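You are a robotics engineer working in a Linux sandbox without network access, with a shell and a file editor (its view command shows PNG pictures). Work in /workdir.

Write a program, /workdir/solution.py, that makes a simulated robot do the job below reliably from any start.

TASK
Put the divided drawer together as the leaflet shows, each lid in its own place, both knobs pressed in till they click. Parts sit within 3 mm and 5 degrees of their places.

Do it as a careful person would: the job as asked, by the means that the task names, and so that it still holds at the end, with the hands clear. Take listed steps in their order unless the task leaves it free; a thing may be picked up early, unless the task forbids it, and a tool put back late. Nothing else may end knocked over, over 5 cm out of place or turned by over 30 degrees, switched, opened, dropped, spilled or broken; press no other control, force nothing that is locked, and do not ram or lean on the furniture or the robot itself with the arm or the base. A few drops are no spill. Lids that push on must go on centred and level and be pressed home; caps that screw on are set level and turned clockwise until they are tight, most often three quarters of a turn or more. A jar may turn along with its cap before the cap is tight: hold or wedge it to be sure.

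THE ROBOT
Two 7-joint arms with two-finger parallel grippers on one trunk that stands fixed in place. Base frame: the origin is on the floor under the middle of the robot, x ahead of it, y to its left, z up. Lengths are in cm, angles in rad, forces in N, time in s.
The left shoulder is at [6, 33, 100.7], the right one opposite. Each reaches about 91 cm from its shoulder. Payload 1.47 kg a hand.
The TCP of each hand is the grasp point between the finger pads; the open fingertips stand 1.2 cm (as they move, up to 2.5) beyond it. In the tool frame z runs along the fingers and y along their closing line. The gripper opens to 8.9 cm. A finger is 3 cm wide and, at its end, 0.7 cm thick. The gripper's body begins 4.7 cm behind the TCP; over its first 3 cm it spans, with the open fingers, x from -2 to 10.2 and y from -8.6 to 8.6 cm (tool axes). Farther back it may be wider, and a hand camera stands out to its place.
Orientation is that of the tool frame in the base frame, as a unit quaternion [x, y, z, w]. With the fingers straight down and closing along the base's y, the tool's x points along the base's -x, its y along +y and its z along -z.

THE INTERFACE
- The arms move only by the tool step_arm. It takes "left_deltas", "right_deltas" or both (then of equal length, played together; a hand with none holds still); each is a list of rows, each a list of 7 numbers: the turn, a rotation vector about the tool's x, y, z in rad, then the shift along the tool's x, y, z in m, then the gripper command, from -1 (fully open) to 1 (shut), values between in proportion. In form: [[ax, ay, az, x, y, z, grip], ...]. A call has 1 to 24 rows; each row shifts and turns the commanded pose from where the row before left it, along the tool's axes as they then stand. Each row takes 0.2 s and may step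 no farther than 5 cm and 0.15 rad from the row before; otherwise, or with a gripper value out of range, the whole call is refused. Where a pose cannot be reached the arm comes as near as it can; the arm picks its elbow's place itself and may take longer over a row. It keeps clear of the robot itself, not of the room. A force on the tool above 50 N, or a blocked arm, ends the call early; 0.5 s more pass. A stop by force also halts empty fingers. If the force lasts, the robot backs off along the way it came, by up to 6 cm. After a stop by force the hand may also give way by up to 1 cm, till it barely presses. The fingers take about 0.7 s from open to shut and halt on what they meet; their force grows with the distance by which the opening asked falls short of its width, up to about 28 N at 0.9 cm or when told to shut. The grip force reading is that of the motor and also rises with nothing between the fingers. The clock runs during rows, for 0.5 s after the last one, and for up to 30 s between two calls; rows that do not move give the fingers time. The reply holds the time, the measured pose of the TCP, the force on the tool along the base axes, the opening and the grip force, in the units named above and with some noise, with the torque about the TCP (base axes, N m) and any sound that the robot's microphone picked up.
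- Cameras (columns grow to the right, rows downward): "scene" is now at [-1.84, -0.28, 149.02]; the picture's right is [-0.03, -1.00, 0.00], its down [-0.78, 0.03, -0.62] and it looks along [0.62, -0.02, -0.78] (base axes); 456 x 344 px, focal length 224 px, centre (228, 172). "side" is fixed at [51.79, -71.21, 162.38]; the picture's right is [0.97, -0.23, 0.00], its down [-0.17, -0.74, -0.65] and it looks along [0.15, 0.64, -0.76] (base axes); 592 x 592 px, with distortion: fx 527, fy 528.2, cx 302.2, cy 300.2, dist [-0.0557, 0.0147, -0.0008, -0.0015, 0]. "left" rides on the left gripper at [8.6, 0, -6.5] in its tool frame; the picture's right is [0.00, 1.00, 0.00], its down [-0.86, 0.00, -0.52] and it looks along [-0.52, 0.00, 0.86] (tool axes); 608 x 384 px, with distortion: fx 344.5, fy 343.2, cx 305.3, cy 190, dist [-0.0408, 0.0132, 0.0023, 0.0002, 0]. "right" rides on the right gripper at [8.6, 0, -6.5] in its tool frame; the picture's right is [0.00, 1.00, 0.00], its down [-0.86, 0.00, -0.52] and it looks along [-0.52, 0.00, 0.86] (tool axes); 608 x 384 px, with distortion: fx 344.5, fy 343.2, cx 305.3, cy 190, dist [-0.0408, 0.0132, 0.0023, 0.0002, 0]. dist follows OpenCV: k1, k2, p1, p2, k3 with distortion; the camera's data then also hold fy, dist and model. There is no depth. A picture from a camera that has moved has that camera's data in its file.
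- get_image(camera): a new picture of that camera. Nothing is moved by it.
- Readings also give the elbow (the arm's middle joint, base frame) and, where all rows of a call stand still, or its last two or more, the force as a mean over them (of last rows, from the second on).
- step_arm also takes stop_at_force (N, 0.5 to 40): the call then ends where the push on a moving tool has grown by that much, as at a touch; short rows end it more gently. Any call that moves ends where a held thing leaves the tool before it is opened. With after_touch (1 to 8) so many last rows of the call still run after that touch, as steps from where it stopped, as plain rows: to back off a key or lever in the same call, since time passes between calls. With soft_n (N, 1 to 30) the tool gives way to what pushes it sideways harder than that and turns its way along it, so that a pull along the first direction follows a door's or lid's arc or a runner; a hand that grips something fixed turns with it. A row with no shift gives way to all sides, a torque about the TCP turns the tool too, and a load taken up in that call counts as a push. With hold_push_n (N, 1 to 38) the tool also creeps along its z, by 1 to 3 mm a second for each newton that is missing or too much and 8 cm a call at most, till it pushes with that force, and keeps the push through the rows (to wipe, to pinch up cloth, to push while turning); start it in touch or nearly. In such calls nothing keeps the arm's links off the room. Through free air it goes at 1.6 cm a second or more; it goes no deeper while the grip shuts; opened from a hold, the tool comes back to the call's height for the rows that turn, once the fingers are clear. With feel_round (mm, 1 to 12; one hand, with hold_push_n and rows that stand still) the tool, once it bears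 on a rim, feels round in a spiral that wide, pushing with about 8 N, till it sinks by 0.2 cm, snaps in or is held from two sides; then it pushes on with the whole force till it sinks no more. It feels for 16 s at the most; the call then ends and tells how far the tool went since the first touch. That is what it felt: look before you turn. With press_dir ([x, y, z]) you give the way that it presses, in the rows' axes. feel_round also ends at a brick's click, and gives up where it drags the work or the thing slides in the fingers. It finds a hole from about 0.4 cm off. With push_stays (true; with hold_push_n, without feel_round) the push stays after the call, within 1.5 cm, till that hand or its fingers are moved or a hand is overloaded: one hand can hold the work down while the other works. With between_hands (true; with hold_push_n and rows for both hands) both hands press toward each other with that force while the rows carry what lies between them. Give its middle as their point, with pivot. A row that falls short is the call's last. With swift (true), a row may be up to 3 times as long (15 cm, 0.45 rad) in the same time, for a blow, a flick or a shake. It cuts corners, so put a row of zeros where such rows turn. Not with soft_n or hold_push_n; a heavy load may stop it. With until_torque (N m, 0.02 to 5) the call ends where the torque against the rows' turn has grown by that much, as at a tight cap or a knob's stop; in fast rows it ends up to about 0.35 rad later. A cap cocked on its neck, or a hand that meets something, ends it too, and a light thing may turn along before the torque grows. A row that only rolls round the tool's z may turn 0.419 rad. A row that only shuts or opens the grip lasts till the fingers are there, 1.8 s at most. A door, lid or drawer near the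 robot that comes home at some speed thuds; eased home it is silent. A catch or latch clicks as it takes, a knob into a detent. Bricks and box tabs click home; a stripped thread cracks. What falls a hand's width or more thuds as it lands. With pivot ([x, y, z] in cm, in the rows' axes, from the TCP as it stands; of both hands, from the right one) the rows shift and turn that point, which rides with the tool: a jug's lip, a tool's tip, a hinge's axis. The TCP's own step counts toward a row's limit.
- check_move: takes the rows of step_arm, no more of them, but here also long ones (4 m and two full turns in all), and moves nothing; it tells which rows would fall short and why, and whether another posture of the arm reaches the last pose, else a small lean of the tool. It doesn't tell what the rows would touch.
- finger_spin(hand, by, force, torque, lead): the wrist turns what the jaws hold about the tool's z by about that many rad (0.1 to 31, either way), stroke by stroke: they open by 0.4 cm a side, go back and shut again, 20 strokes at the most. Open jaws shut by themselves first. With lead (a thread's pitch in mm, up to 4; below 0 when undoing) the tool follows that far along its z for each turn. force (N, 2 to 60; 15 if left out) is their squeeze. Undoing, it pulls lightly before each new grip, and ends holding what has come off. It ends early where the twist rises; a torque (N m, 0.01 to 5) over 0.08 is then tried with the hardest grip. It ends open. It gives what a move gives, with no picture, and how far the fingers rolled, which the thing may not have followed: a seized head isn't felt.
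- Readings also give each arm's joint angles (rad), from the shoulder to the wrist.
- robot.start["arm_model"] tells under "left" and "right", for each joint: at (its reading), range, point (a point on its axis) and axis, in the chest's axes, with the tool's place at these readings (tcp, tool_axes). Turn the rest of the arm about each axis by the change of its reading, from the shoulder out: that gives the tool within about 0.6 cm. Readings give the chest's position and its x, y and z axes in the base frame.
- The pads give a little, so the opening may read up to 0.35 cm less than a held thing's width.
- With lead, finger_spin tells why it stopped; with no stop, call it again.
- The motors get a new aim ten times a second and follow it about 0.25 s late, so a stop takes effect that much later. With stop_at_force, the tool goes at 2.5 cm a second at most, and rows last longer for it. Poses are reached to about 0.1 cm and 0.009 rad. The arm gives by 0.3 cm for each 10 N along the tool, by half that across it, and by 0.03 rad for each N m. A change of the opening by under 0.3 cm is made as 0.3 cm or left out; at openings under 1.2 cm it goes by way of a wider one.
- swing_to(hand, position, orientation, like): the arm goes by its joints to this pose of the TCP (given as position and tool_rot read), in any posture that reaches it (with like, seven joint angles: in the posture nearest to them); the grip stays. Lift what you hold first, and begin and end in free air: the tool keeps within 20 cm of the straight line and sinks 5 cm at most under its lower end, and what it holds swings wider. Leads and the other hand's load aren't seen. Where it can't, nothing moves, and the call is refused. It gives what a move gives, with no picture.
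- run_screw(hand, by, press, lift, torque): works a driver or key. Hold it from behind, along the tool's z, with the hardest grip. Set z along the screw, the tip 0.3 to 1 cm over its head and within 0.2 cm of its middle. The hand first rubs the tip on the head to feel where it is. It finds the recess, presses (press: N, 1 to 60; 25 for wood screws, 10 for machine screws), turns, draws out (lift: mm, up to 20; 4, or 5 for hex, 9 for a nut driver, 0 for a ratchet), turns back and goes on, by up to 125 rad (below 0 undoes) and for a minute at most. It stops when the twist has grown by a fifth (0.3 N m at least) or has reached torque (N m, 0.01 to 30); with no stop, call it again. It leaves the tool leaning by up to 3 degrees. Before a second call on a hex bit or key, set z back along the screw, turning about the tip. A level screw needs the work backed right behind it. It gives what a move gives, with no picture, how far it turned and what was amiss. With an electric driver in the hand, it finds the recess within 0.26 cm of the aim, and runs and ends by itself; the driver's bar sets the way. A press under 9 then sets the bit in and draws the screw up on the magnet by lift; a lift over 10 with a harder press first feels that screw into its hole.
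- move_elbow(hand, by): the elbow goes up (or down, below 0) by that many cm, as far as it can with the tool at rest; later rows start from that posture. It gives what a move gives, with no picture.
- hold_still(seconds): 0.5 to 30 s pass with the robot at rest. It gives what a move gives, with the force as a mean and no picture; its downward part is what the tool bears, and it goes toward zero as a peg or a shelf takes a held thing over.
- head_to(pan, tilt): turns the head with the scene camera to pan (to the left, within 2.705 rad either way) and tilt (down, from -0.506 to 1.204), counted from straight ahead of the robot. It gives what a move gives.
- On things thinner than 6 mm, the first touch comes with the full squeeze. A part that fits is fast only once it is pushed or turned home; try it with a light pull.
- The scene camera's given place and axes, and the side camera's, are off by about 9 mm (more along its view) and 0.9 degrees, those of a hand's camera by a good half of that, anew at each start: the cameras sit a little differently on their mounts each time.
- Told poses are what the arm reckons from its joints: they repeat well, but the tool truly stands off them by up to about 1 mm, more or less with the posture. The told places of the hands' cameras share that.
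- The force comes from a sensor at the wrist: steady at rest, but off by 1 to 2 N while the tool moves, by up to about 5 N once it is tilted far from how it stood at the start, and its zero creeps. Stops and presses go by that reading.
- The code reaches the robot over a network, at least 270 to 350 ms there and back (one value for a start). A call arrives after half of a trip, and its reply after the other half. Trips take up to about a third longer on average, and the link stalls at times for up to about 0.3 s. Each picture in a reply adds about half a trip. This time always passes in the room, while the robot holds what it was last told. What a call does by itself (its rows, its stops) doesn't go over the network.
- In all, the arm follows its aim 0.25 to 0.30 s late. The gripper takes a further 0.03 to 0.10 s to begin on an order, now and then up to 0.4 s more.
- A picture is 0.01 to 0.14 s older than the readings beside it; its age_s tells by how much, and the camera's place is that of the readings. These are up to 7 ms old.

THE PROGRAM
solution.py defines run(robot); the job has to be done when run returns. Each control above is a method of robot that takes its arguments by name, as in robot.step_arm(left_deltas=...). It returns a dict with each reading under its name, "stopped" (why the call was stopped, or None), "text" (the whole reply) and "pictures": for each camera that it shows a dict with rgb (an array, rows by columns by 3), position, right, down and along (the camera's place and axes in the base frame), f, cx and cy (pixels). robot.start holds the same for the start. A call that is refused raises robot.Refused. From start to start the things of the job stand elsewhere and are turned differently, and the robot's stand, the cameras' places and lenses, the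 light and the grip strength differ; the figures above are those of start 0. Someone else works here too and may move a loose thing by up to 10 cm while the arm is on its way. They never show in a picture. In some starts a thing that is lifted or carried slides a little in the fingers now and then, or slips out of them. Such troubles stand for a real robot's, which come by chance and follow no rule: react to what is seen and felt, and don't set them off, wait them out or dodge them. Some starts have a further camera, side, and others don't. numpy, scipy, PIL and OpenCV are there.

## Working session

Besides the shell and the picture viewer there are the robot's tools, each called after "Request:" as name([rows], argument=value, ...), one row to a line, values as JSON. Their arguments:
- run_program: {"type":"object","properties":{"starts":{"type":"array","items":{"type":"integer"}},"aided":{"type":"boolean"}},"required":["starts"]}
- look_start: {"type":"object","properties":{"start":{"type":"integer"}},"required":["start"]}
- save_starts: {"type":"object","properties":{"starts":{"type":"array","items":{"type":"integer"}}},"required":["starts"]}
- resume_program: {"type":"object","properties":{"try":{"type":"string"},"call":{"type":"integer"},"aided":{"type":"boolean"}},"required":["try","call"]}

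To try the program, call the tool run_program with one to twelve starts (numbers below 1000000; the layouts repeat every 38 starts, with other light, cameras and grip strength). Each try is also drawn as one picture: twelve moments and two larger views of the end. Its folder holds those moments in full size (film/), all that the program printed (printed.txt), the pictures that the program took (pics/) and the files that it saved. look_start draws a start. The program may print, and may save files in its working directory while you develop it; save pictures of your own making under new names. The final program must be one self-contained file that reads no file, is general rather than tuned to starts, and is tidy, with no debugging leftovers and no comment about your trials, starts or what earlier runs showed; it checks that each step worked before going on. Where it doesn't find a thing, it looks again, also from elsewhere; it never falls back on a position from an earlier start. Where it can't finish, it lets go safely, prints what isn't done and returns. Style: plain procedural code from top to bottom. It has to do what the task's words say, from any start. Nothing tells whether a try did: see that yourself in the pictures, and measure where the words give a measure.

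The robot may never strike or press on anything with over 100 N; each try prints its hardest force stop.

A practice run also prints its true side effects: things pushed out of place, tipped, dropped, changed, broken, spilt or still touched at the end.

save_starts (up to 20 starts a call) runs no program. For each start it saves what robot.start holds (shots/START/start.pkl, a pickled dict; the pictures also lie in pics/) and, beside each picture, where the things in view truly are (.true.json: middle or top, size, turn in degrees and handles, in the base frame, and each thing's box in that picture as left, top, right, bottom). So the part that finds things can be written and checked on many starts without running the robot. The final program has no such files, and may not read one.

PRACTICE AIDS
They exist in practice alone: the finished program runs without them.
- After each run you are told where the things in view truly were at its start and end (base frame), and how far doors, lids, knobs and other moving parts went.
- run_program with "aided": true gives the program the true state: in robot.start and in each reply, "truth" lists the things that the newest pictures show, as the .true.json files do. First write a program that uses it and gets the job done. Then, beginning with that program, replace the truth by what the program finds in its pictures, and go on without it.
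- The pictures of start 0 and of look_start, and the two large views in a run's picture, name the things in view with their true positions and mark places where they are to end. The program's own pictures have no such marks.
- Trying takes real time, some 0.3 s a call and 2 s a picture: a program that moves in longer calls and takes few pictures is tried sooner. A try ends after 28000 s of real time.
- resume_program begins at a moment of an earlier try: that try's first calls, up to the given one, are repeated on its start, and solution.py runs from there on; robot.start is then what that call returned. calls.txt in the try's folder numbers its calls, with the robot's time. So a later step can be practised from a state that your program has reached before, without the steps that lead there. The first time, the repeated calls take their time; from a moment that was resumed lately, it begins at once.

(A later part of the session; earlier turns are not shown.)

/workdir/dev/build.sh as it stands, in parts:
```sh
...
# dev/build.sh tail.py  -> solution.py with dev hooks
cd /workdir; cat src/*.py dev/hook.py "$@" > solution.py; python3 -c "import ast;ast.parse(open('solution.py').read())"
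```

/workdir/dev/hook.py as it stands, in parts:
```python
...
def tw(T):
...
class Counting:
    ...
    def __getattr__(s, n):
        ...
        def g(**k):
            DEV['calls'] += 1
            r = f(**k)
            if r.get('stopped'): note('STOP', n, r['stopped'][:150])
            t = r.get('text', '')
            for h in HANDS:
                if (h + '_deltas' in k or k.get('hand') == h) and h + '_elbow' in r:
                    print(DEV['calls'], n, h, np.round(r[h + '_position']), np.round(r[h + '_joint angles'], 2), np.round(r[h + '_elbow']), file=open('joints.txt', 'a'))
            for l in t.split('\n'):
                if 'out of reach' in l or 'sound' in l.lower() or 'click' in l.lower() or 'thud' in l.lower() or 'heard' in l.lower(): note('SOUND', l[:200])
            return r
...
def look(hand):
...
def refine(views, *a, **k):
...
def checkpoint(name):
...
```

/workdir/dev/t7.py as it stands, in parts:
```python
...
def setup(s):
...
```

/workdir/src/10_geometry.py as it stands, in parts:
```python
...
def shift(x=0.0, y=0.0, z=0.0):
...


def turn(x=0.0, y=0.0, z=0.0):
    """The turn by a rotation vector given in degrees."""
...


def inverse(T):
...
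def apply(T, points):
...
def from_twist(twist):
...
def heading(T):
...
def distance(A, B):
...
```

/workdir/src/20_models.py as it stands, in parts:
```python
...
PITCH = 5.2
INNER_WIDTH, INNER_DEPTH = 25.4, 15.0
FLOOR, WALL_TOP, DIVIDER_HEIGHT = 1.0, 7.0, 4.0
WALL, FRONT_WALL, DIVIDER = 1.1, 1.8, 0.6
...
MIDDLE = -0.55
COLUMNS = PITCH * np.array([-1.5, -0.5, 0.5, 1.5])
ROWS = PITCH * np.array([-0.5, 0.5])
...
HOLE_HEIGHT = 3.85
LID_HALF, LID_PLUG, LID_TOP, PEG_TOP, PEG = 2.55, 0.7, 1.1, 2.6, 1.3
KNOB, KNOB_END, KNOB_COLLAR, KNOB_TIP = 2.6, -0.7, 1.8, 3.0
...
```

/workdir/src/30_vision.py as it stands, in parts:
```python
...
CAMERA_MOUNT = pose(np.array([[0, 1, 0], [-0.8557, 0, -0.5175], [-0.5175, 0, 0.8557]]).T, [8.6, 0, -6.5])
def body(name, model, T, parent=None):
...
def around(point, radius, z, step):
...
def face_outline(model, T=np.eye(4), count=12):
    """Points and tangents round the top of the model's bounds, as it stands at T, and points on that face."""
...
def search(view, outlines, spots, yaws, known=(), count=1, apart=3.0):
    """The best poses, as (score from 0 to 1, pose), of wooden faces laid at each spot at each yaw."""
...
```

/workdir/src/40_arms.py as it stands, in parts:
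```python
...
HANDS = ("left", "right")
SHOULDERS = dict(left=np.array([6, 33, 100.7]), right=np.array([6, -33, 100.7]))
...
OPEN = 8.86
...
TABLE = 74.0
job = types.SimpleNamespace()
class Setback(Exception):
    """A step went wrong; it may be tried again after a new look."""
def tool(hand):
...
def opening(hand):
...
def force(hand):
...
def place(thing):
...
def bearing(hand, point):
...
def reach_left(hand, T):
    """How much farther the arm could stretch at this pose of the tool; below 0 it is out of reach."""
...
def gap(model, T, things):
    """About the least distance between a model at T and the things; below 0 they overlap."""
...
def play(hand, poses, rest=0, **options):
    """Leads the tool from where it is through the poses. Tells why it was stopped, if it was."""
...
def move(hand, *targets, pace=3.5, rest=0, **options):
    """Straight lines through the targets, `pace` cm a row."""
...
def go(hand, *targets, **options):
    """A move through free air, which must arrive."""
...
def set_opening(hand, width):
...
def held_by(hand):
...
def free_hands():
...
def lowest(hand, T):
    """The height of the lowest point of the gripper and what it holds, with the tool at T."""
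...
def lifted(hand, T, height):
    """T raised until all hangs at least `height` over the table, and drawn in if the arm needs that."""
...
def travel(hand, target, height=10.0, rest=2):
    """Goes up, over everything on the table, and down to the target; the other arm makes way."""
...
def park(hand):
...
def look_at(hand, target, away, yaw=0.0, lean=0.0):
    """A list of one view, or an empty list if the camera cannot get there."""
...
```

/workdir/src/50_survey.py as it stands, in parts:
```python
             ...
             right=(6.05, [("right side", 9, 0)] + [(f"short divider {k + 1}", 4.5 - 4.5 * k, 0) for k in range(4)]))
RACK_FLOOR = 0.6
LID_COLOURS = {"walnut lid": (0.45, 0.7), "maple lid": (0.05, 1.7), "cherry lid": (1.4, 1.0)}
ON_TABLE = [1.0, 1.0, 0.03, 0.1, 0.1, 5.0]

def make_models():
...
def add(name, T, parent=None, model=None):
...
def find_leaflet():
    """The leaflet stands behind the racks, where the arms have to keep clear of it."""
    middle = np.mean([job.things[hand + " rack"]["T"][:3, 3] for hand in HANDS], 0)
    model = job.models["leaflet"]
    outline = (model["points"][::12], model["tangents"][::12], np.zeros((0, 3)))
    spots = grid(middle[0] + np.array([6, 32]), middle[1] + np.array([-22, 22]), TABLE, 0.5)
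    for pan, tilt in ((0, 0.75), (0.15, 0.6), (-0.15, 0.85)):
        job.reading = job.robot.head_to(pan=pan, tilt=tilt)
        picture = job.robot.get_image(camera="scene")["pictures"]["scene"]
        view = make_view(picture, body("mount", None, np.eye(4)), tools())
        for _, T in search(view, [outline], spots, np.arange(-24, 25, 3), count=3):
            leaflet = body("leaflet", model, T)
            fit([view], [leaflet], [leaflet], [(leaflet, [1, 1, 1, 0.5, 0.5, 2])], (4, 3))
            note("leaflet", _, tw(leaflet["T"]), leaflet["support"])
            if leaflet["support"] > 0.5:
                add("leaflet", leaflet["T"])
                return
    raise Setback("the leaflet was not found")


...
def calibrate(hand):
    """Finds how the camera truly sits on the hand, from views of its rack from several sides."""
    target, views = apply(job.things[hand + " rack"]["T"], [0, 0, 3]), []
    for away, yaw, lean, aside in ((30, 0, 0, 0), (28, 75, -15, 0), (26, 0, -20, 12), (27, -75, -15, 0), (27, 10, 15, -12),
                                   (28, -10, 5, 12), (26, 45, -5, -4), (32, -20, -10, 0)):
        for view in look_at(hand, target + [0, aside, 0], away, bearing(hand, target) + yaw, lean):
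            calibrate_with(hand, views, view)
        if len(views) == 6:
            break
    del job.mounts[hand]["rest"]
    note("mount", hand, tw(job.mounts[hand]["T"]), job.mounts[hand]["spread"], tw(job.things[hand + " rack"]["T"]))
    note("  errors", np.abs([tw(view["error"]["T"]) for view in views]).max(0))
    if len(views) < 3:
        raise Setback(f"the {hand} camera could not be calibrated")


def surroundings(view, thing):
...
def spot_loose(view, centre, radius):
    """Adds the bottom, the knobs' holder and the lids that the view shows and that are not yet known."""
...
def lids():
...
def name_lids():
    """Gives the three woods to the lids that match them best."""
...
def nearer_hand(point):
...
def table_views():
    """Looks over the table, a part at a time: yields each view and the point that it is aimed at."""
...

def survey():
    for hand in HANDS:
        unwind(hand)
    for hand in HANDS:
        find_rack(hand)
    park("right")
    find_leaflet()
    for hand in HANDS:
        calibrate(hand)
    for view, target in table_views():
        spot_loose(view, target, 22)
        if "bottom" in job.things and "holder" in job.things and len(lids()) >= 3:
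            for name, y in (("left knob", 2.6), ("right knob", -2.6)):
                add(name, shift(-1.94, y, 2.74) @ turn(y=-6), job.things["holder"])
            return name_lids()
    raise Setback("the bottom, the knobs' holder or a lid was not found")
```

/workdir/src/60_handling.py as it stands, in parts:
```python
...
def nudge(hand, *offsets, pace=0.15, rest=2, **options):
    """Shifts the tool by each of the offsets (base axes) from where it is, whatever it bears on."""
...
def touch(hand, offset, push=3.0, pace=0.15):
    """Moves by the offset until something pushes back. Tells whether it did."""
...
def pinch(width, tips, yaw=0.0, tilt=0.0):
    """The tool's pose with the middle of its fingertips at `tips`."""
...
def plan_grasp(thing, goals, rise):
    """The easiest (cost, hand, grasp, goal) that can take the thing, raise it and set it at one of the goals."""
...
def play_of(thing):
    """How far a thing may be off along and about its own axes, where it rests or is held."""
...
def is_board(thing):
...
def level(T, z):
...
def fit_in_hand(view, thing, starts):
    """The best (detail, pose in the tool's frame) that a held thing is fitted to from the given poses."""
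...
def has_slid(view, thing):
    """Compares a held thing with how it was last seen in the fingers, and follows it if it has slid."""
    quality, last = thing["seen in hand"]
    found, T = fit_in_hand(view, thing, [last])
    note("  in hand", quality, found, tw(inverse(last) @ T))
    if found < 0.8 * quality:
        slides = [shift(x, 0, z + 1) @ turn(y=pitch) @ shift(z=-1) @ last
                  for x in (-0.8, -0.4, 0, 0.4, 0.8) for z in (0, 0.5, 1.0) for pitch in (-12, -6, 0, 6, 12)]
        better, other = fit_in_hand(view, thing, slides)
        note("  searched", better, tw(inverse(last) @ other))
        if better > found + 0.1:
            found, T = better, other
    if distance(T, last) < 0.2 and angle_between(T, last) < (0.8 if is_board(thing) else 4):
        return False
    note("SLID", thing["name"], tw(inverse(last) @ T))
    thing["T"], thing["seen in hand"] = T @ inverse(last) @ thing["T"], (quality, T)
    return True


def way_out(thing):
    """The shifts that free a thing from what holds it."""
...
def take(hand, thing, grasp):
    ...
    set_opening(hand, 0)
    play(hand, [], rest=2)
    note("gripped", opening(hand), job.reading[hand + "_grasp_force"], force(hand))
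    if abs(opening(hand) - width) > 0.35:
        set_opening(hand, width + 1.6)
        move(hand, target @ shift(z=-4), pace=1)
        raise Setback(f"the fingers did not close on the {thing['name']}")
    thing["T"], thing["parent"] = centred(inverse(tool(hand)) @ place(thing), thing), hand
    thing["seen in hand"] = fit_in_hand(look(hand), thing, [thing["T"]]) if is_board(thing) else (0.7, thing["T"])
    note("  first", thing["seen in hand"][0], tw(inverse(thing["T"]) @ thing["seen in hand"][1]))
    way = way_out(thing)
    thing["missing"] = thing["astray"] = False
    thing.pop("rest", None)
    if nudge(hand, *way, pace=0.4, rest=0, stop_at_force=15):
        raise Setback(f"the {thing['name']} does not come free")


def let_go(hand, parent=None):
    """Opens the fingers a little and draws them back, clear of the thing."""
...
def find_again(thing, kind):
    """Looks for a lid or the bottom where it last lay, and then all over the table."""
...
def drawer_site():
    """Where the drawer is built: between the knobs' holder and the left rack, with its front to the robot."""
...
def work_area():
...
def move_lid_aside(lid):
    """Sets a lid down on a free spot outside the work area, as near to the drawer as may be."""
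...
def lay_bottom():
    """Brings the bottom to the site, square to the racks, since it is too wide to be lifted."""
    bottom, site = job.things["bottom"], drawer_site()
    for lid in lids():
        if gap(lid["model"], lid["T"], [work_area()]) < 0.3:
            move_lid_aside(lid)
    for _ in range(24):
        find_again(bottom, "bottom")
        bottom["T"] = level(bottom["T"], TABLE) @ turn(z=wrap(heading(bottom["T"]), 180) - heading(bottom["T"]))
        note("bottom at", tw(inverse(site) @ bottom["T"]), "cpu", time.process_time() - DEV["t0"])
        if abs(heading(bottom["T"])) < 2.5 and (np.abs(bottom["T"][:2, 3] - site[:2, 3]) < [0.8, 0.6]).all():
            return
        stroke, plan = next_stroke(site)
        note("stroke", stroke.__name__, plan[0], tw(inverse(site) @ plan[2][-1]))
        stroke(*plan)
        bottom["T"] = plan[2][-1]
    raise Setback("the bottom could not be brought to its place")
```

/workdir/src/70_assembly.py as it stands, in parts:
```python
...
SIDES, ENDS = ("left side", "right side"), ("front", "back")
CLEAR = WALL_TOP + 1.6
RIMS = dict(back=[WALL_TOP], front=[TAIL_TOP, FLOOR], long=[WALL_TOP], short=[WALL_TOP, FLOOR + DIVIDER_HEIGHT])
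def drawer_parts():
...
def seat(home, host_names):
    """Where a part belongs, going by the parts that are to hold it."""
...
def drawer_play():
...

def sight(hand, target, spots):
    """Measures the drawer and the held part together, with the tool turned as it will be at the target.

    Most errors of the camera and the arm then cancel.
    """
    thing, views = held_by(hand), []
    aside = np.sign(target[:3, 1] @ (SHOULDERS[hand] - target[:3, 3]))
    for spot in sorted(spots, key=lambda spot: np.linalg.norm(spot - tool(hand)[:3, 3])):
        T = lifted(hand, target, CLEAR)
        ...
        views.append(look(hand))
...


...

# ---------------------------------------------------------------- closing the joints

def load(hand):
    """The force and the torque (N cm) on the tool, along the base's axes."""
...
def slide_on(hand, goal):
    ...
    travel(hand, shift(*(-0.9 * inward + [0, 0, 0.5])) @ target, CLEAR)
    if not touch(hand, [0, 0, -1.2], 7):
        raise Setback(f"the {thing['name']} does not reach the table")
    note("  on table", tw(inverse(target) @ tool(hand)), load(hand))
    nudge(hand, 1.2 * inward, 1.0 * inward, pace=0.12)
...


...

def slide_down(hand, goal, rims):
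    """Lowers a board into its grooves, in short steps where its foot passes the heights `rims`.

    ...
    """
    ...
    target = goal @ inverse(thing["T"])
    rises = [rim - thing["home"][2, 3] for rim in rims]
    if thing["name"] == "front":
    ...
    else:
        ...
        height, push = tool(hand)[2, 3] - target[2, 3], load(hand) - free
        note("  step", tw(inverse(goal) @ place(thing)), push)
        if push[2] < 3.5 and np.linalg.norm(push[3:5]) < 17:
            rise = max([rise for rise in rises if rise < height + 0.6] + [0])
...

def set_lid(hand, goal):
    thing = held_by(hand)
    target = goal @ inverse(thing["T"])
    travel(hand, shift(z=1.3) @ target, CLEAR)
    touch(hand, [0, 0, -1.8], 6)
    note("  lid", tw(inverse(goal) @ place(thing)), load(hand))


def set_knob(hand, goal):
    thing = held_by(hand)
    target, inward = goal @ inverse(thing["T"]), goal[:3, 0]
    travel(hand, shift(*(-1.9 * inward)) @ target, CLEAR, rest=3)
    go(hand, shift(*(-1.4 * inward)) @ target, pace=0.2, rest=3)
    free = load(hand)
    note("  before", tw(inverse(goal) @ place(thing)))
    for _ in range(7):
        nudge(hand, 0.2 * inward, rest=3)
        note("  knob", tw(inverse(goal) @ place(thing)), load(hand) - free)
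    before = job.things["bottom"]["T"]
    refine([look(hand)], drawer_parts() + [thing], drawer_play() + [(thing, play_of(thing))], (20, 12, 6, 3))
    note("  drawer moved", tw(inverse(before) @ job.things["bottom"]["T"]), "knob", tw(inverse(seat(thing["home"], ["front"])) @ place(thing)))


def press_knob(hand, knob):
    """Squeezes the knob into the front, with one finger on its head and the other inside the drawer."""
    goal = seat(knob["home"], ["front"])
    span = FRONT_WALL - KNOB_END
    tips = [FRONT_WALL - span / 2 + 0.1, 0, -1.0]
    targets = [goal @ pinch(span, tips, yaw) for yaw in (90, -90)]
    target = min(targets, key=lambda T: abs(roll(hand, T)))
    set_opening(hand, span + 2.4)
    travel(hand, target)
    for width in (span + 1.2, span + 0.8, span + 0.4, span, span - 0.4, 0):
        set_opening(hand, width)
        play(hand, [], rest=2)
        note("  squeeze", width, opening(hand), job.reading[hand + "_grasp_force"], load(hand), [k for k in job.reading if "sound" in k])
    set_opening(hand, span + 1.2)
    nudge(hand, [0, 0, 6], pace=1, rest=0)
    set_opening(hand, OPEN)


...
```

```bash
cd /workdir; python3 - <<'E'
def sub(p,*pairs):
    s=open(p).read()
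    for a,b in pairs:
        assert s.count(a)==1,(p,a,s.count(a)); s=s.replace(a,b)
    open(p,'w').write(s)
sub('src/60_handling.py',
 ('''    quality, last = thing["seen in hand"]
''','''    quality, last = thing["seen in hand"] if is_board(thing) else (0.7, thing["T"])
'''),
 ('''    thing["seen in hand"] = fit_in_hand(look(hand), thing, [thing["T"]]) if is_board(thing) else (0.7, thing["T"])
    note("  first", thing["seen in hand"][0], tw(inverse(thing["T"]) @ thing["seen in hand"][1]))
''','''    if is_board(thing):
        thing["seen in hand"] = fit_in_hand(look(hand), thing, [thing["T"]])
        note("  first", thing["seen in hand"][0], tw(inverse(thing["T"]) @ thing["seen in hand"][1]))
'''),
 ('''site[:2, 3]) < [0.8, 0.6]).all():
            return''','''site[:2, 3]) < [0.8, 0.6]).all():
            bottom["home"] = np.eye(4)
            return'''),
 ('''    for lid in lids():
        if gap(''','''    for lid in lids():
        if lid.get("missing"):
            find_again(lid, "lid")
        if gap('''))
s=open('src/50_survey.py').read()
a=s.index("def survey():")
s=s[:a]+'''def find_loose_parts():
    for view, target in table_views():
        spot_loose(view, target, 22)
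        if "bottom" in job.things and "holder" in job.things and len(lids()) >= 3:
            for name, y in zip(KNOBS, (2.6, -2.6)):
                add(name, shift(-1.94, y, 2.74) @ turn(y=-6), job.things["holder"])
            return name_lids()
    raise Setback("the bottom, the knobs' holder or a lid was not found")


'''
s=s.replace('''    del job.mounts[hand]["rest"]
''','').replace('''camera could not be calibrated")
''','''camera could not be calibrated")
    del job.mounts[hand]["rest"]
''').replace("RACK_FLOOR = 0.6\n",'RACK_FLOOR = 0.6\nKNOBS = ("left knob", "right knob")\n')
s=s.replace('''    model = job.models["leaflet"]
''','''    model = job.models["leaflet"]
    if job.busy:
        park(job.busy)
''')
open('src/50_survey.py','w').write(s)

s=open('src/70_assembly.py').read()
a=s.index("def sight("); b=s.index("# ---------------------------------------------------------------- closing")
s=s[:a]+'''def drawer_support():
    parts = drawer_parts()
    return sum(part["support"] * part["seen"] for part in parts) / (sum(part["seen"] for part in parts) + 10)


def drawer_views(hand, away):
    """Looks at the drawer from one side after the other."""
    centre = apply(job.things["bottom"]["T"], [MIDDLE, 0, 4])
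    for yaw, lean in ((0, -15), (50, 5), (-50, -20), (0, 15)):
        yield from look_at(hand, centre, away, bearing(hand, centre) / 2 + yaw, lean)


def find_drawer():
    """Finds the drawer anew by the tops of its boards, in case it has been shifted."""
    bottom, *parts = drawer_parts()
    last, boards = level(bottom["T"], TABLE), [part for part in parts if is_board(part)]
    outlines = [face_outline(board["model"], board["home"], 8) for board in boards[:6]]
    outlines += [face_outline(bottom["model"])] * (len(boards) < 3)
    for view in drawer_views(nearer_hand(last[:3, 3]), 38):
        spots, yaws = around(last[:3, 3], 11, TABLE, 0.3), heading(last) + np.arange(-18, 19, 1.5)
        for _, bottom["T"] in search(view, outlines, spots, yaws, count=2):
            refine([view], drawer_parts(), drawer_play(), (6, 4, 3, 2))
            note("find drawer", _, tw(inverse(last) @ bottom["T"]), drawer_support())
            if drawer_support() > 0.7:
                return
        bottom["T"] = last
    raise Setback("the drawer was not found")


def sighting_pose(hand, target, spot):
    """A pose over the drawer, turned like the target, from which the camera sees the spot past the held part."""
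    aside = np.sign(target[:3, 1] @ (SHOULDERS[hand] - target[:3, 3]))
    T = lifted(hand, target, CLEAR)
    eye, ray = apply(T, CAMERA_MOUNT[:3, 3]), T[:3, :3] @ [-0.4, -0.3 * aside, 1]
    return lifted(hand, shift(*(spot - eye - ray * (spot - eye)[2] / ray[2])) @ T, CLEAR)


def sight(hand, goal, spots):
    """Measures the drawer and the held part together, with the tool turned as it will be at the goal.

    Most errors of the camera and the arm then cancel.
    """
    thing, views = held_by(hand), []
    spots = sorted(apply(goal, spots), key=lambda spot: np.linalg.norm(spot - tool(hand)[:3, 3]))
    for _ in range(8):
        travel(hand, sighting_pose(hand, goal @ inverse(thing["T"]), spots[len(views)]), CLEAR, rest=3)
        views.append(look(hand))
        if has_slid(views[-1], thing):
            views = []
        if len(views) == len(spots):
            break
    else:
        raise Setback(f"the {thing['name']} keeps sliding in the fingers")
    before = [part["T"] for part in drawer_parts() + [thing]]
    free = [(thing, play_of(thing)), (job.mounts[hand], [0.003] * 3 + [0.005, 0.005, 0.1])]
    refine(views, drawer_parts() + [thing], drawer_play() + free, (9, 5, 3, 2))
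    note("  sight", drawer_support(), tw(inverse(before[0]) @ drawer_parts()[0]["T"]), "held", tw(inverse(before[-1]) @ thing["T"]), thing["support"])
    if drawer_support() < 0.55:
        raise Setback("the drawer is not where it was")


def is_home(thing):
    """Whether the thing was seen with its top at its place in the drawer."""
    low, high = thing["model"]["low"], thing["model"]["high"]
    top = np.array([[low[0], 0, high[2]], [high[0], 0, high[2]]])
    off = np.abs(apply(inverse(thing["home"]) @ thing["T"], top) - top).max(0)
    note("  inspect", thing["name"], off, thing["support"], thing["seen"], drawer_support(), tw(job.things["bottom"]["T"]))
    return thing["support"] > 0.55 and (off < [0.9 if "knob" in thing["name"] else 0.33, 0.3, 0.27]).all()


def inspect(hand, thing):
    """Checks on a part that was just put in; if it is not at home, it counts as loose again."""
    views = []
    play_at_home = [0.3, 0.3, 0.3, 0.4, 1, 1] if is_board(thing) else [0.3, 0.3, 0.02, 0.3, 0.3, 2]
    thing["rest"] = thing["home"]
    for view in itertools.islice(drawer_views(hand, 30), 3):
        views.append(view)
        thing["T"] = thing["home"]
        free = [entry for entry in drawer_play() if entry[0] is not thing] + [(thing, play_at_home)]
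        refine(views, drawer_parts(), free, (9, 5, 3, 2))
        if is_home(thing):
            return
    del thing["rest"]
    thing["T"], thing["parent"], thing["astray"], thing["missing"] = place(thing), None, True, thing["support"] < 0.55
    raise Setback(f"the {thing['name']} does not sit in its place")


'''+s[b:]
s=s.replace('''    if not touch(hand, [0, 0, -1.2], 7):
        raise Setback(f"the {thing['name']} does not reach the table")
''','''    if not touch(hand, [0, 0, -1.2], 7) or abs(tool(hand)[2, 3] - target[2, 3]) > 0.35:
        raise Setback(f"the {thing['name']} does not stand on the table")
''')
s=s.replace('''        note("  step", tw(inverse(goal) @ place(thing)), push)
''','''        if push[2] > 2 or np.linalg.norm(push[3:5]) > 14: note("  step", tw(inverse(goal) @ place(thing)), push)
''')
a=s.index("def set_lid(")
s=s[:a]+'''def set_lid(hand, goal):
    thing = held_by(hand)
    target = goal @ inverse(thing["T"])
    travel(hand, shift(z=1.3) @ target, CLEAR)
    if not touch(hand, [0, 0, -1.9], 5) or tool(hand)[2, 3] > target[2, 3] + 0.3:
        raise Setback(f"the {thing['name']} does not go into its cell")
    note("  lid", tw(inverse(goal) @ place(thing)), load(hand))


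def set_knob(hand, goal):
    """Slips a knob's peg into its hole; it goes in more easily than the drawer slides on the table.

    The last push shifts the drawer a little, which also brings the front up against the bottom.
    """
    knob, inward = held_by(hand), goal[:3, 0]
    knob["tries"] = knob.get("tries", -1) + 1
    aim = [(0, 0), (0, 0.17), (0, -0.17), (0.17, 0), (-0.17, 0)][knob["tries"] % 5]
    target = goal @ shift(0, *aim) @ inverse(knob["T"])
    travel(hand, shift(*(-2.0 * inward)) @ target, CLEAR)
    go(hand, shift(*(-1.45 * inward)) @ target, pace=0.2, rest=3)
    free, pushes = force(hand), []
    for depth in (-0.95, -0.7, -0.45, 0.4):
        move(hand, shift(*(depth * inward)) @ target, pace=0.12, rest=3)
        pushes.append((free - force(hand)) @ inward)
        note("  knob", tw(inverse(goal) @ place(knob)), force(hand) - free)
        if len(pushes) == 3 and min(pushes[1:]) > 1.9:
            break
    if len(pushes) == 3 or pushes[3] < min(pushes[1:3]) + 1.0:
        nudge(hand, -2.2 * inward, pace=0.3, rest=0)
        raise Setback(f"the {knob['name']} misses its hole")
    job.things["bottom"]["T"] = shift(*(0.3 * inward)) @ job.things["bottom"]["T"]


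def press_knob(knob):
    """Squeezes a knob till it clicks, with one finger on its head and the other inside the drawer.

    The fingers close a little behind its middle, so that they never draw the front off the bottom.
    """
    span = KNOB_COLLAR - KNOB_END + FRONT_WALL
    tips = apply(seat(knob["home"], ["front"]), [KNOB_END + span / 2 + 0.25, 0, -1.0])
    yaw = heading(job.things["bottom"]["T"])
    hand, target = max(((hand, pinch(span, tips, yaw + side)) for hand in free_hands() for side in (90, -90)),
                       key=lambda option: min(reach_left(*option), 8) + (option[0] == job.busy))
    set_opening(hand, span + 2.6)
    travel(hand, target)
    heard = []
    for width in (span + 0.8, span + 0.3, 0):
        set_opening(hand, width)
        heard.append(job.reading.get("heard"))
        play(hand, [], rest=3)
        heard.append(job.reading.get("heard"))
        note("  squeeze", width, opening(hand), job.reading[hand + "_grasp_force"], force(hand), str(heard))
    set_opening(hand, span + 1.4)
    nudge(hand, [0, 0, 6], pace=1, rest=0)
    set_opening(hand, OPEN)
    if not any(sound in str(heard) for sound in ("snap", "click")):
        raise Setback(f"the {knob['name']} has not clicked")


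# ---------------------------------------------------------------- putting the parts in

def steps():
    """The leaflet's steps 2 to 8: the parts, their homes in the drawer and the parts that hold them."""
    yield ["left side"], [shift(MIDDLE, (INNER_WIDTH + WALL) / 2)], ["bottom"]
    yield ["right side"], [shift(MIDDLE, -(INNER_WIDTH + WALL) / 2)], ["bottom"]
    yield ["back"], [shift(MIDDLE + (INNER_DEPTH + WALL) / 2, 0, FLOOR) @ turn(z=90)], SIDES
    yield ["front"], [shift(MIDDLE - (INNER_DEPTH + FRONT_WALL) / 2) @ turn(z=-90)], SIDES
    for _ in ROWS:
        yield (["long divider 1", "long divider 2"],
               [shift(MIDDLE + x, 0, FLOOR) @ turn(z=yaw) for x in ROWS for yaw in (90, -90)], SIDES)
    for _ in COLUMNS:
        yield ([f"short divider {k + 1}" for k in range(4)],
               [shift(MIDDLE, y, FLOOR) @ turn(z=yaw) for y in COLUMNS for yaw in (0, 180)], ENDS)
    for name, y in (("maple lid", 0), ("walnut lid", PITCH), ("cherry lid", -PITCH)):
        yield [name], [shift(MIDDLE, y, FLOOR + DIVIDER_HEIGHT - LID_PLUG) @ turn(z=yaw) for yaw in range(0, 360, 90)], SIDES
    face = MIDDLE - INNER_DEPTH / 2 - FRONT_WALL
    for _ in KNOBS:
        yield KNOBS, [shift(face - KNOB_COLLAR, y, HOLE_HEIGHT) for y in (PITCH, -PITCH)], ["front"]


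def find_part(thing):
    if "lid" in thing["name"]:
        return find_again(thing, "lid")
    if thing["parent"] is None:
        raise Setback(f"the {thing['name']} is lost")


def fetch(things, homes, hosts):
    """Takes the handiest of the parts, and gives it the handiest of the homes that are still free."""
    homes = [home for home in homes if all(distance(home, part["home"]) > 1 for part in drawer_parts()[1:])]
    goals = [seat(home, hosts) for home in homes]
    things = [thing for thing in things if thing.get("astray") or thing.get("missing")] or things
    for thing in things:
        if thing.get("missing"):
            find_part(thing)
    plans = [(plan, thing) for thing in things for plan in [plan_grasp(thing, goals, 7)] if plan]
    if not plans:
        if "lid" in things[0]["name"]:
            move_lid_aside(things[0])
        raise Setback(f"the {things[0]['name']} is out of reach")
    (_, hand, grasp, goal), thing = min(plans, key=lambda entry: entry[0][0])
    thing["home"] = next(home for home, other in zip(homes, goals) if other is goal)
    note("PUT", thing["name"], hand, _, tw(grasp), tw(thing["home"]))
    if job.busy == hand:
        park(hand)
    take(hand, thing, grasp)
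    return thing


def put_in(names, homes, hosts):
    """Puts one of the named parts in its place and returns it. It may be in a hand from an earlier try."""
    bottom = job.things["bottom"]
    things = [job.things[name] for name in names if job.things[name]["parent"] is not bottom]
    thing = next((thing for thing in things if thing["parent"] in HANDS), None) or fetch(things, homes, hosts)
    hand, name, low, high = thing["parent"], thing["name"], thing["model"]["low"], thing["model"]["high"]
    if "side" in name:
        spots, close = [[0, 0, FLOOR]], slide_on
    elif "lid" in name:
        spots, close = [[0, 0, 0]], set_lid
    elif "knob" in name:
        spots, close = [[KNOB_TIP, 0, WALL_TOP - HOLE_HEIGHT]], set_knob
    else:
        spots, close = [[low[0], 0, high[2]], [high[0], 0, high[2]]], slide_down
    sight(hand, seat(thing["home"], hosts), spots)
    close(hand, seat(thing["home"], hosts))
    let_go(hand, bottom)
    inspect(hand, thing)
    return thing


'''
s=s.replace('''def slide_down(hand, goal, rims):
    """Lowers a board into its grooves, in short steps where its foot passes the heights `rims`.''','''def slide_down(hand, goal):
    """Lowers a board into its grooves, in short steps where its foot passes a rim.''')
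s=s.replace('''rises = [rim - thing["home"][2, 3] for rim in rims]''','''rises = [rim - thing["home"][2, 3] for rim in RIMS[thing["name"].split()[0]]]''')
open('src/70_assembly.py','w').write(s)
open('src/90_run.py','w').write('''# ---------------------------------------------------------------- the job

def begin(robot):
    job.__dict__.clear()
    job.robot, job.reading, job.busy = robot, robot.start, None
    job.grips = {hand: -1.0 for hand in HANDS}
    job.mounts = {hand: dict(body("mount", None, np.eye(4)), rest=np.eye(4)) for hand in HANDS}
    job.offsets = {hand: [] for hand in HANDS}
    job.models, job.grippers, job.things = make_models(), {}, {}


def back_off():
    """Lifts the working hand slowly out of what it was doing, sees if it still holds its part, and parks it."""
    hand = job.busy
    if hand is None:
        return
    rise = TABLE + CLEAR - lowest(hand, tool(hand))
    if rise > 0:
        nudge(hand, [0, 0, rise], pace=0.5, rest=0, stop_at_force=20)
    thing = held_by(hand)
    if thing and opening(hand) < 0.3:
        thing["T"], thing["parent"], thing["missing"] = level(place(thing), TABLE), None, True
    if not held_by(hand):
        set_opening(hand, OPEN)
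    park(hand)


def recover():
    back_off()
    if "home" in job.things.get("bottom", {}):
        if len(drawer_parts()) > 1:
            find_drawer()
        else:
            lay_bottom()


def insist(step, *arguments):
    """Does a step; after a setback, backs off, finds the drawer anew and tries again."""
    for attempt in range(6):
        try:
            if attempt:
                recover()
            return step(*arguments)
        except Setback as setback:
            note("SETBACK", setback)
            trouble = setback
    raise trouble


def put_back(hand):
    """Returns a held part to where it was taken from."""
    thing = held_by(hand)
    stand, T = thing["origin"]
    target = (place(stand) if stand else np.eye(4)) @ T @ inverse(thing["T"])
    travel(hand, shift(*way_out(thing)[-1]) @ target)
    move(hand, target, pace=0.2, stop_at_force=6)
    let_go(hand)
    park(hand)


def give_up(trouble):
    bottom = job.things.get("bottom")
    left = [name for name, thing in job.things.items() if name not in ("bottom", "holder", "leaflet") and "rack" not in name
            and (thing["parent"] is not bottom or bottom is None or "knob" in name and not thing.get("clicked"))]
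    print(f"Not finished: {trouble}. Not in place: {', '.join(left) or 'all parts'}.")
    try:
        back_off()
        for hand in HANDS:
            if held_by(hand):
                put_back(hand)
    except (Setback, job.robot.Refused) as setback:
        print(f"The hands could not be cleared: {setback}.")


def build():
    for hand in HANDS:
        insist(unwind, hand)
    for hand in HANDS:
        insist(find_rack, hand)
    insist(find_leaflet)
    for hand in HANDS:
        insist(calibrate, hand)
    insist(find_loose_parts)
    checkpoint("survey")
    insist(lay_bottom)
    checkpoint("bottom")
    for step in steps():
        thing = insist(put_in, *step)
        if thing["name"] in KNOBS:
            insist(press_knob, thing)
            thing["clicked"] = True
        checkpoint(f"s{len(drawer_parts()) - 2}")
    insist(back_off)


def run(robot):
    begin(robot)
    try:
        build()
        print("The drawer is put together.")
    except (Setback, robot.Refused) as trouble:
        give_up(trouble)
''')
s=open('dev/hook.py').read()
s+='''
_begin = begin
def begin(robot):
    _begin(robot if isinstance(robot, Counting) or not hasattr(robot, 'step_arm') else Counting(robot))
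'''
s=s.replace("""for l in t.split('\\n'):""","""for l in t.split('\\n'):""")
open('dev/hook.py','w').write(s)
E
echo > dev/r0.py; dev/build.sh dev/r0.py
cat > dev/t9.py <<'E'
# offline: does every step have a plan in every layout?
exec(open('/workdir/dev/t7.py').read().split("if __name__")[0])
for s in map(int,sys.argv[1:]) if sys.argv[1:] else range(38):
    setup(s); site=drawer_site(); out=[]; t0=time.time()
    for name, y in zip(KNOBS, (2.6, -2.6)): add(name, shift(-1.94, y, 2.74) @ turn(y=-6), job.things["holder"])
    take=lambda *a:None; travel=lambda *a,**k:None; touch=lambda *a,**k:True; let_go=lambda *a:None; find_again=lambda *a:None; park=lambda *a:None
    def note(*a):
        if a[0]=='aside': job.things[a[1]]['T']=from_twist(np.r_[a[3][:3],np.radians(a[3][3:])]); out.append(f"ASIDE{a[1][:3]}:{a[2][0]}c{a[4]:.1f}")
        if a[0]=='PUT': out.append(f"{a[1][:1]}{a[1].split()[-1][:1]}:{a[2][0]}{a[3]:.1f}")
    for lid in lids():
        if gap(lid["model"], lid["T"], [work_area()]) < 0.3: move_lid_aside(lid)
    B=job.things['bottom']; B['T']=site; B['home']=np.eye(4)
    for names,homes,hosts in steps():
        for k in range(2):
            try:
                t=fetch([job.things[n] for n in names if job.things[n]['parent'] is not B],homes,hosts); t['T'],t['parent']=t['home'],B; break
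            except Setback as e: out.append('FAIL '+str(e))
    print(s,f'{time.time()-t0:.0f}s',' '.join(out),flush=True)
E
(python3 dev/t9.py $(seq 0 2 37) > /tmp/o1 2>&1 & python3 dev/t9.py $(seq 1 2 37) > /tmp/o2 2>&1; wait); cat /tmp/o1 /tmp/o2 | sort -n
```

```text
0 6s ls:l0.1 rs:r1.2 bb:l0.6 ff:l0.5 l1:l0.6 l2:l0.6 s1:r0.3 s2:r0.8 s3:r3.0 s4:r3.9 ml:r2.0 wl:r3.4 cl:r7.7 rk:r1.3 lk:r3.8
1 6s ls:l0.1 rs:r0.3 bb:l0.5 ff:l0.5 l1:l0.5 l2:l0.5 s1:r0.3 s2:r0.4 s3:r0.4 s4:r0.4 ml:r0.4 wl:r0.3 cl:r0.4 rk:r1.4 lk:r4.0
2 6s ls:l0.1 rs:r0.3 bb:l0.6 ff:l0.5 l1:l0.5 l2:l0.5 s1:r0.3 s2:r0.3 s3:r0.4 s4:r0.4 ml:r0.4 wl:r0.4 cl:r0.3 rk:r1.4 lk:r3.9
3 7s ASIDEche:lc0.3 ls:l0.0 rs:r0.4 bb:l0.7 ff:l0.6 l1:l0.6 l2:l0.6 s1:r0.3 s2:r2.8 s3:r4.4 FAIL the short divider 4 is out of reach FAIL the short divider 4 is out of reach ml:r3.1 wl:r4.7 cl:l0.3 rk:l1.3 lk:r3.9
4 7s ls:l0.1 rs:r0.2 bb:l0.6 ff:l0.5 l1:l0.5 l2:l0.6 s1:r0.3 s2:r0.3 s3:r0.3 s4:r3.0 ml:r0.3 wl:r2.0 cl:r0.3 rk:r1.4 lk:r3.9
5 7s ls:l0.0 rs:r1.3 bb:l0.6 ff:l0.6 l1:l0.6 l2:l0.6 s2:r0.7 s1:r2.9 s3:r3.9 FAIL the short divider 4 is out of reach FAIL the short divider 4 is out of reach ml:r3.3 wl:l3.2 cl:l1.9 rk:l1.4 lk:r3.8
6 6s ls:l0.1 rs:r0.2 bb:l0.6 ff:l0.5 l1:l0.5 l2:l0.6 s1:r0.3 s2:r0.3 s3:r0.3 s4:r3.0 ml:r0.3 wl:r2.0 cl:r0.3 rk:r1.4 lk:r3.9
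7 6s ls:l0.1 rs:r0.2 bb:l0.5 ff:l0.5 l1:l0.5 l2:l0.5 s1:r0.3 s2:r0.3 s3:r0.3 s4:r0.4 ml:r0.3 wl:r0.4 cl:l3.3 rk:r1.4 lk:r3.9
8 7s ASIDEwal:rc0.1 ls:l0.2 rs:r0.2 bb:l0.5 ff:l0.4 l1:l0.5 l2:l0.5 s1:r0.2 s2:r0.3 s3:r0.3 s4:r0.3 ml:r0.3 wl:r0.3 cl:r0.3 rk:r1.3 lk:r3.8
9 6s ls:l0.1 rs:r0.2 bb:l0.5 ff:l0.5 l1:l0.5 l2:l0.5 s1:r0.3 s2:r0.3 s3:r0.3 s4:r0.4 ml:r0.3 wl:r0.4 cl:r0.3 rk:r1.4 lk:r3.9
10 6s ls:l0.1 rs:r0.2 bb:l0.5 ff:l0.5 l1:l0.5 l2:l0.5 s1:r0.3 s2:r0.3 s3:r0.3 s4:r0.4 ml:r0.3 wl:r0.4 cl:r0.3 rk:r1.4 lk:r3.9
11 7s ASIDEche:rc0.2 ls:l0.1 rs:r0.2 bb:l0.5 ff:l0.5 l1:l0.5 l2:l0.5 s1:r0.3 s2:r0.3 s3:r0.3 s4:r0.4 ml:r0.3 wl:r0.4 cl:r0.3 rk:r1.4 lk:r3.9
12 6s ls:l0.1 rs:r0.4 bb:l0.5 ff:l0.4 l1:l0.4 l2:l0.5 s1:r0.4 s2:r0.4 s3:r0.5 s4:r0.5 ml:r0.3 wl:l0.2 cl:r0.3 rk:r1.5 lk:l4.1
13 7s ASIDEche:rc2.0 ls:l0.1 rs:r0.2 bb:l0.6 ff:l0.5 l1:l0.5 l2:l0.6 s1:r0.3 s2:r0.3 s3:r0.3 s4:r3.0 ml:r0.3 wl:r2.0 cl:r0.3 rk:r1.4 lk:r3.9
14 6s ls:l0.1 rs:r0.3 bb:l0.6 ff:l0.5 l1:l0.5 l2:l0.5 s1:r0.3 s2:r0.3 s3:r0.4 s4:r0.4 ml:r0.4 wl:r0.4 cl:r0.3 rk:r1.4 lk:r3.9
15 8s ASIDEwal:rc0.4 ASIDEche:rc0.2 ls:l0.1 rs:r0.2 bb:l0.5 ff:l0.5 l1:l0.5 l2:l0.5 s1:r0.3 s2:r0.3 s3:r0.3 s4:r0.4 ml:r0.3 wl:r0.4 cl:r0.3 rk:r1.4 lk:r3.9
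16 9s ASIDEche:lc1.4 ls:l0.0 rs:r2.2 bb:l0.7 ff:l1.0 l1:l0.6 l2:l0.7 s1:r2.7 s2:r3.9 FAIL the short divider 3 is out of reach FAIL the short divider 3 is out of reach FAIL the short divider 3 is out of reach FAIL the short divider 3 is out of reach ml:r4.5 wl:r6.1 cl:l1.4 rk:l1.3 lk:r3.8
17 7s ls:l0.1 rs:l0.3 bb:l0.6 ff:l0.6 l1:l0.6 l2:l0.6 s1:l0.3 s2:r0.4 s3:r0.9 s4:r4.1 ml:r0.3 wl:l0.4 cl:r0.3 rk:l1.4 lk:r4.0
18 6s ls:l0.1 rs:r0.2 bb:l0.5 ff:l0.5 l1:l0.5 l2:l0.5 s1:r0.3 s2:r0.3 s3:r0.3 s4:r0.4 ml:r0.3 wl:r0.4 cl:r0.3 rk:r1.4 lk:r3.9
19 8s ASIDEwal:rc0.3 ls:l0.1 rs:r1.0 bb:l1.6 ff:l0.5 l1:l0.5 l2:l0.5 s1:r0.2 s2:r0.3 s3:r0.9 s4:r3.0 ml:r0.3 wl:r2.0 cl:r0.3 rk:r1.3 lk:r3.8
20 8s ASIDEche:lc0.2 ls:l0.1 rs:r0.4 bb:l0.5 ff:l0.4 l1:l0.4 l2:l0.5 s1:r0.4 s2:r0.4 s3:r0.5 s4:r0.5 ml:r0.3 wl:r0.3 cl:r0.3 rk:r1.5 lk:l4.1
21 7s ls:l0.1 rs:r0.3 bb:l0.6 ff:l0.5 l1:l0.5 l2:l0.5 s1:r0.3 s2:r0.3 s3:r0.4 s4:r0.4 ml:r0.4 wl:r0.3 cl:r0.3 rk:r1.4 lk:r3.9
22 9s ASIDEwal:rc0.2 ASIDEche:lc0.6 ls:l0.1 rs:r0.2 bb:l0.6 ff:l0.5 l1:l0.5 l2:l0.6 s1:r0.3 s2:r0.3 s3:r0.3 s4:r3.0 ml:r0.3 wl:r2.0 cl:l0.2 rk:r1.4 lk:r3.9
23 6s ls:l0.1 rs:r0.2 bb:l0.5 ff:l0.5 l1:l0.5 l2:l0.5 s1:r0.3 s2:r0.3 s3:r0.3 s4:r0.4 ml:r0.3 wl:r0.4 cl:r0.3 rk:r1.4 lk:r3.9
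24 8s ASIDEche:rc0.3 ls:l0.1 rs:r0.3 bb:l0.5 ff:l0.5 l1:l0.5 l2:l0.5 s1:r0.3 s2:r0.4 s3:r0.4 s4:r0.4 ml:r0.4 wl:r0.3 cl:l0.3 rk:r1.4 lk:r4.0
25 7s ls:l0.1 rs:r0.2 bb:l0.5 ff:l0.5 l1:l0.5 l2:l0.5 s1:r0.3 s2:r0.3 s3:r0.3 s4:r0.4 ml:r0.3 wl:r0.4 cl:r0.3 rk:r1.4 lk:r3.9
26 6s ls:l0.0 rs:r0.3 bb:l0.6 ff:l0.6 l1:l0.6 l2:l0.6 s1:r0.4 s2:r0.4 s3:r3.1 s4:r5.9 ml:r2.0 wl:r3.4 cl:l0.2 rk:l1.4 lk:r3.9
27 8s ASIDEche:rc0.4 ls:l0.1 rs:r0.2 bb:l0.5 ff:l0.5 l1:l0.5 l2:l0.5 s1:r0.3 s2:r0.3 s3:r0.3 s4:r0.4 ml:r0.3 wl:r0.4 cl:r0.3 rk:r1.4 lk:r3.9
28 7s ls:l0.1 rs:r0.2 bb:l0.5 ff:l0.5 l1:l0.5 l2:l0.5 s1:r0.3 s2:r0.3 s3:r0.3 s4:r0.4 ml:r0.3 wl:r0.3 cl:r0.3 rk:r1.4 lk:r3.9
29 7s ls:l0.1 rs:r0.2 bb:l0.6 ff:l0.5 l1:l0.5 l2:l0.6 s1:r0.3 s2:r0.3 s3:r0.3 s4:r3.0 ml:r2.0 wl:r2.0 cl:r0.3 rk:r1.4 lk:r3.9
30 8s ASIDEmap:lc4.1 ls:l0.2 rs:r0.2 bb:l0.5 ff:l0.4 l1:l0.5 l2:l0.5 s1:r0.2 s2:r0.3 s3:r0.3 s4:r0.3 ml:l0.3 wl:r0.3 cl:r0.8 rk:r1.3 lk:r3.8
31 6s ls:l0.1 rs:r0.2 bb:l0.5 ff:l0.5 l1:l0.5 l2:l0.5 s1:r0.3 s2:r0.3 s3:r0.3 s4:r0.3 ml:r0.3 wl:r0.3 cl:r0.3 rk:r1.3 lk:r3.8
32 6s ls:l0.1 rs:r1.0 bb:l1.6 ff:l0.5 l1:l0.5 l2:l0.5 s1:r0.2 s2:r0.3 s3:r0.9 s4:r3.0 ml:r0.3 wl:r2.0 cl:r0.3 rk:r1.3 lk:r3.8
33 8s ASIDEche:lc0.5 ls:l0.0 rs:r0.4 bb:l0.7 ff:l0.6 l1:l0.6 l2:l0.6 s1:r0.3 s2:r2.8 s3:r4.4 FAIL the short divider 4 is out of reach FAIL the short divider 4 is out of reach ml:r3.2 wl:l0.3 cl:l0.3 rk:l1.3 lk:r3.9
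34 7s ls:l0.0 rs:r0.4 bb:l0.7 ff:l0.6 l1:l0.6 l2:l0.6 s1:r0.3 s2:r2.8 s3:r4.4 FAIL the short divider 4 is out of reach FAIL the short divider 4 is out of reach ml:r3.2 wl:r4.9 cl:l0.2 rk:l1.3 lk:r3.9
35 6s ls:l0.1 rs:r0.2 bb:l0.5 ff:l0.5 l1:l0.5 l2:l0.5 s1:r0.3 s2:r0.3 s3:r0.3 s4:r0.4 ml:r0.3 wl:r0.4 cl:r0.3 rk:r1.4 lk:r3.9
36 6s ls:l0.0 rs:r1.3 bb:l0.6 ff:l0.6 l1:l0.6 l2:l0.6 s2:r0.7 s1:r2.9 s3:r3.9 FAIL the short divider 4 is out of reach FAIL the short divider 4 is out of reach ml:r3.9 wl:l2.7 cl:r2.0 rk:l1.4 lk:r3.8
37 6s ls:l0.1 rs:r0.2 bb:l0.5 ff:l0.5 l1:l0.5 l2:l0.5 s1:r0.3 s2:r0.3 s3:r0.3 s4:r0.4 ml:r0.3 wl:r0.4 cl:r0.3 rk:r1.4 lk:r3.9
```

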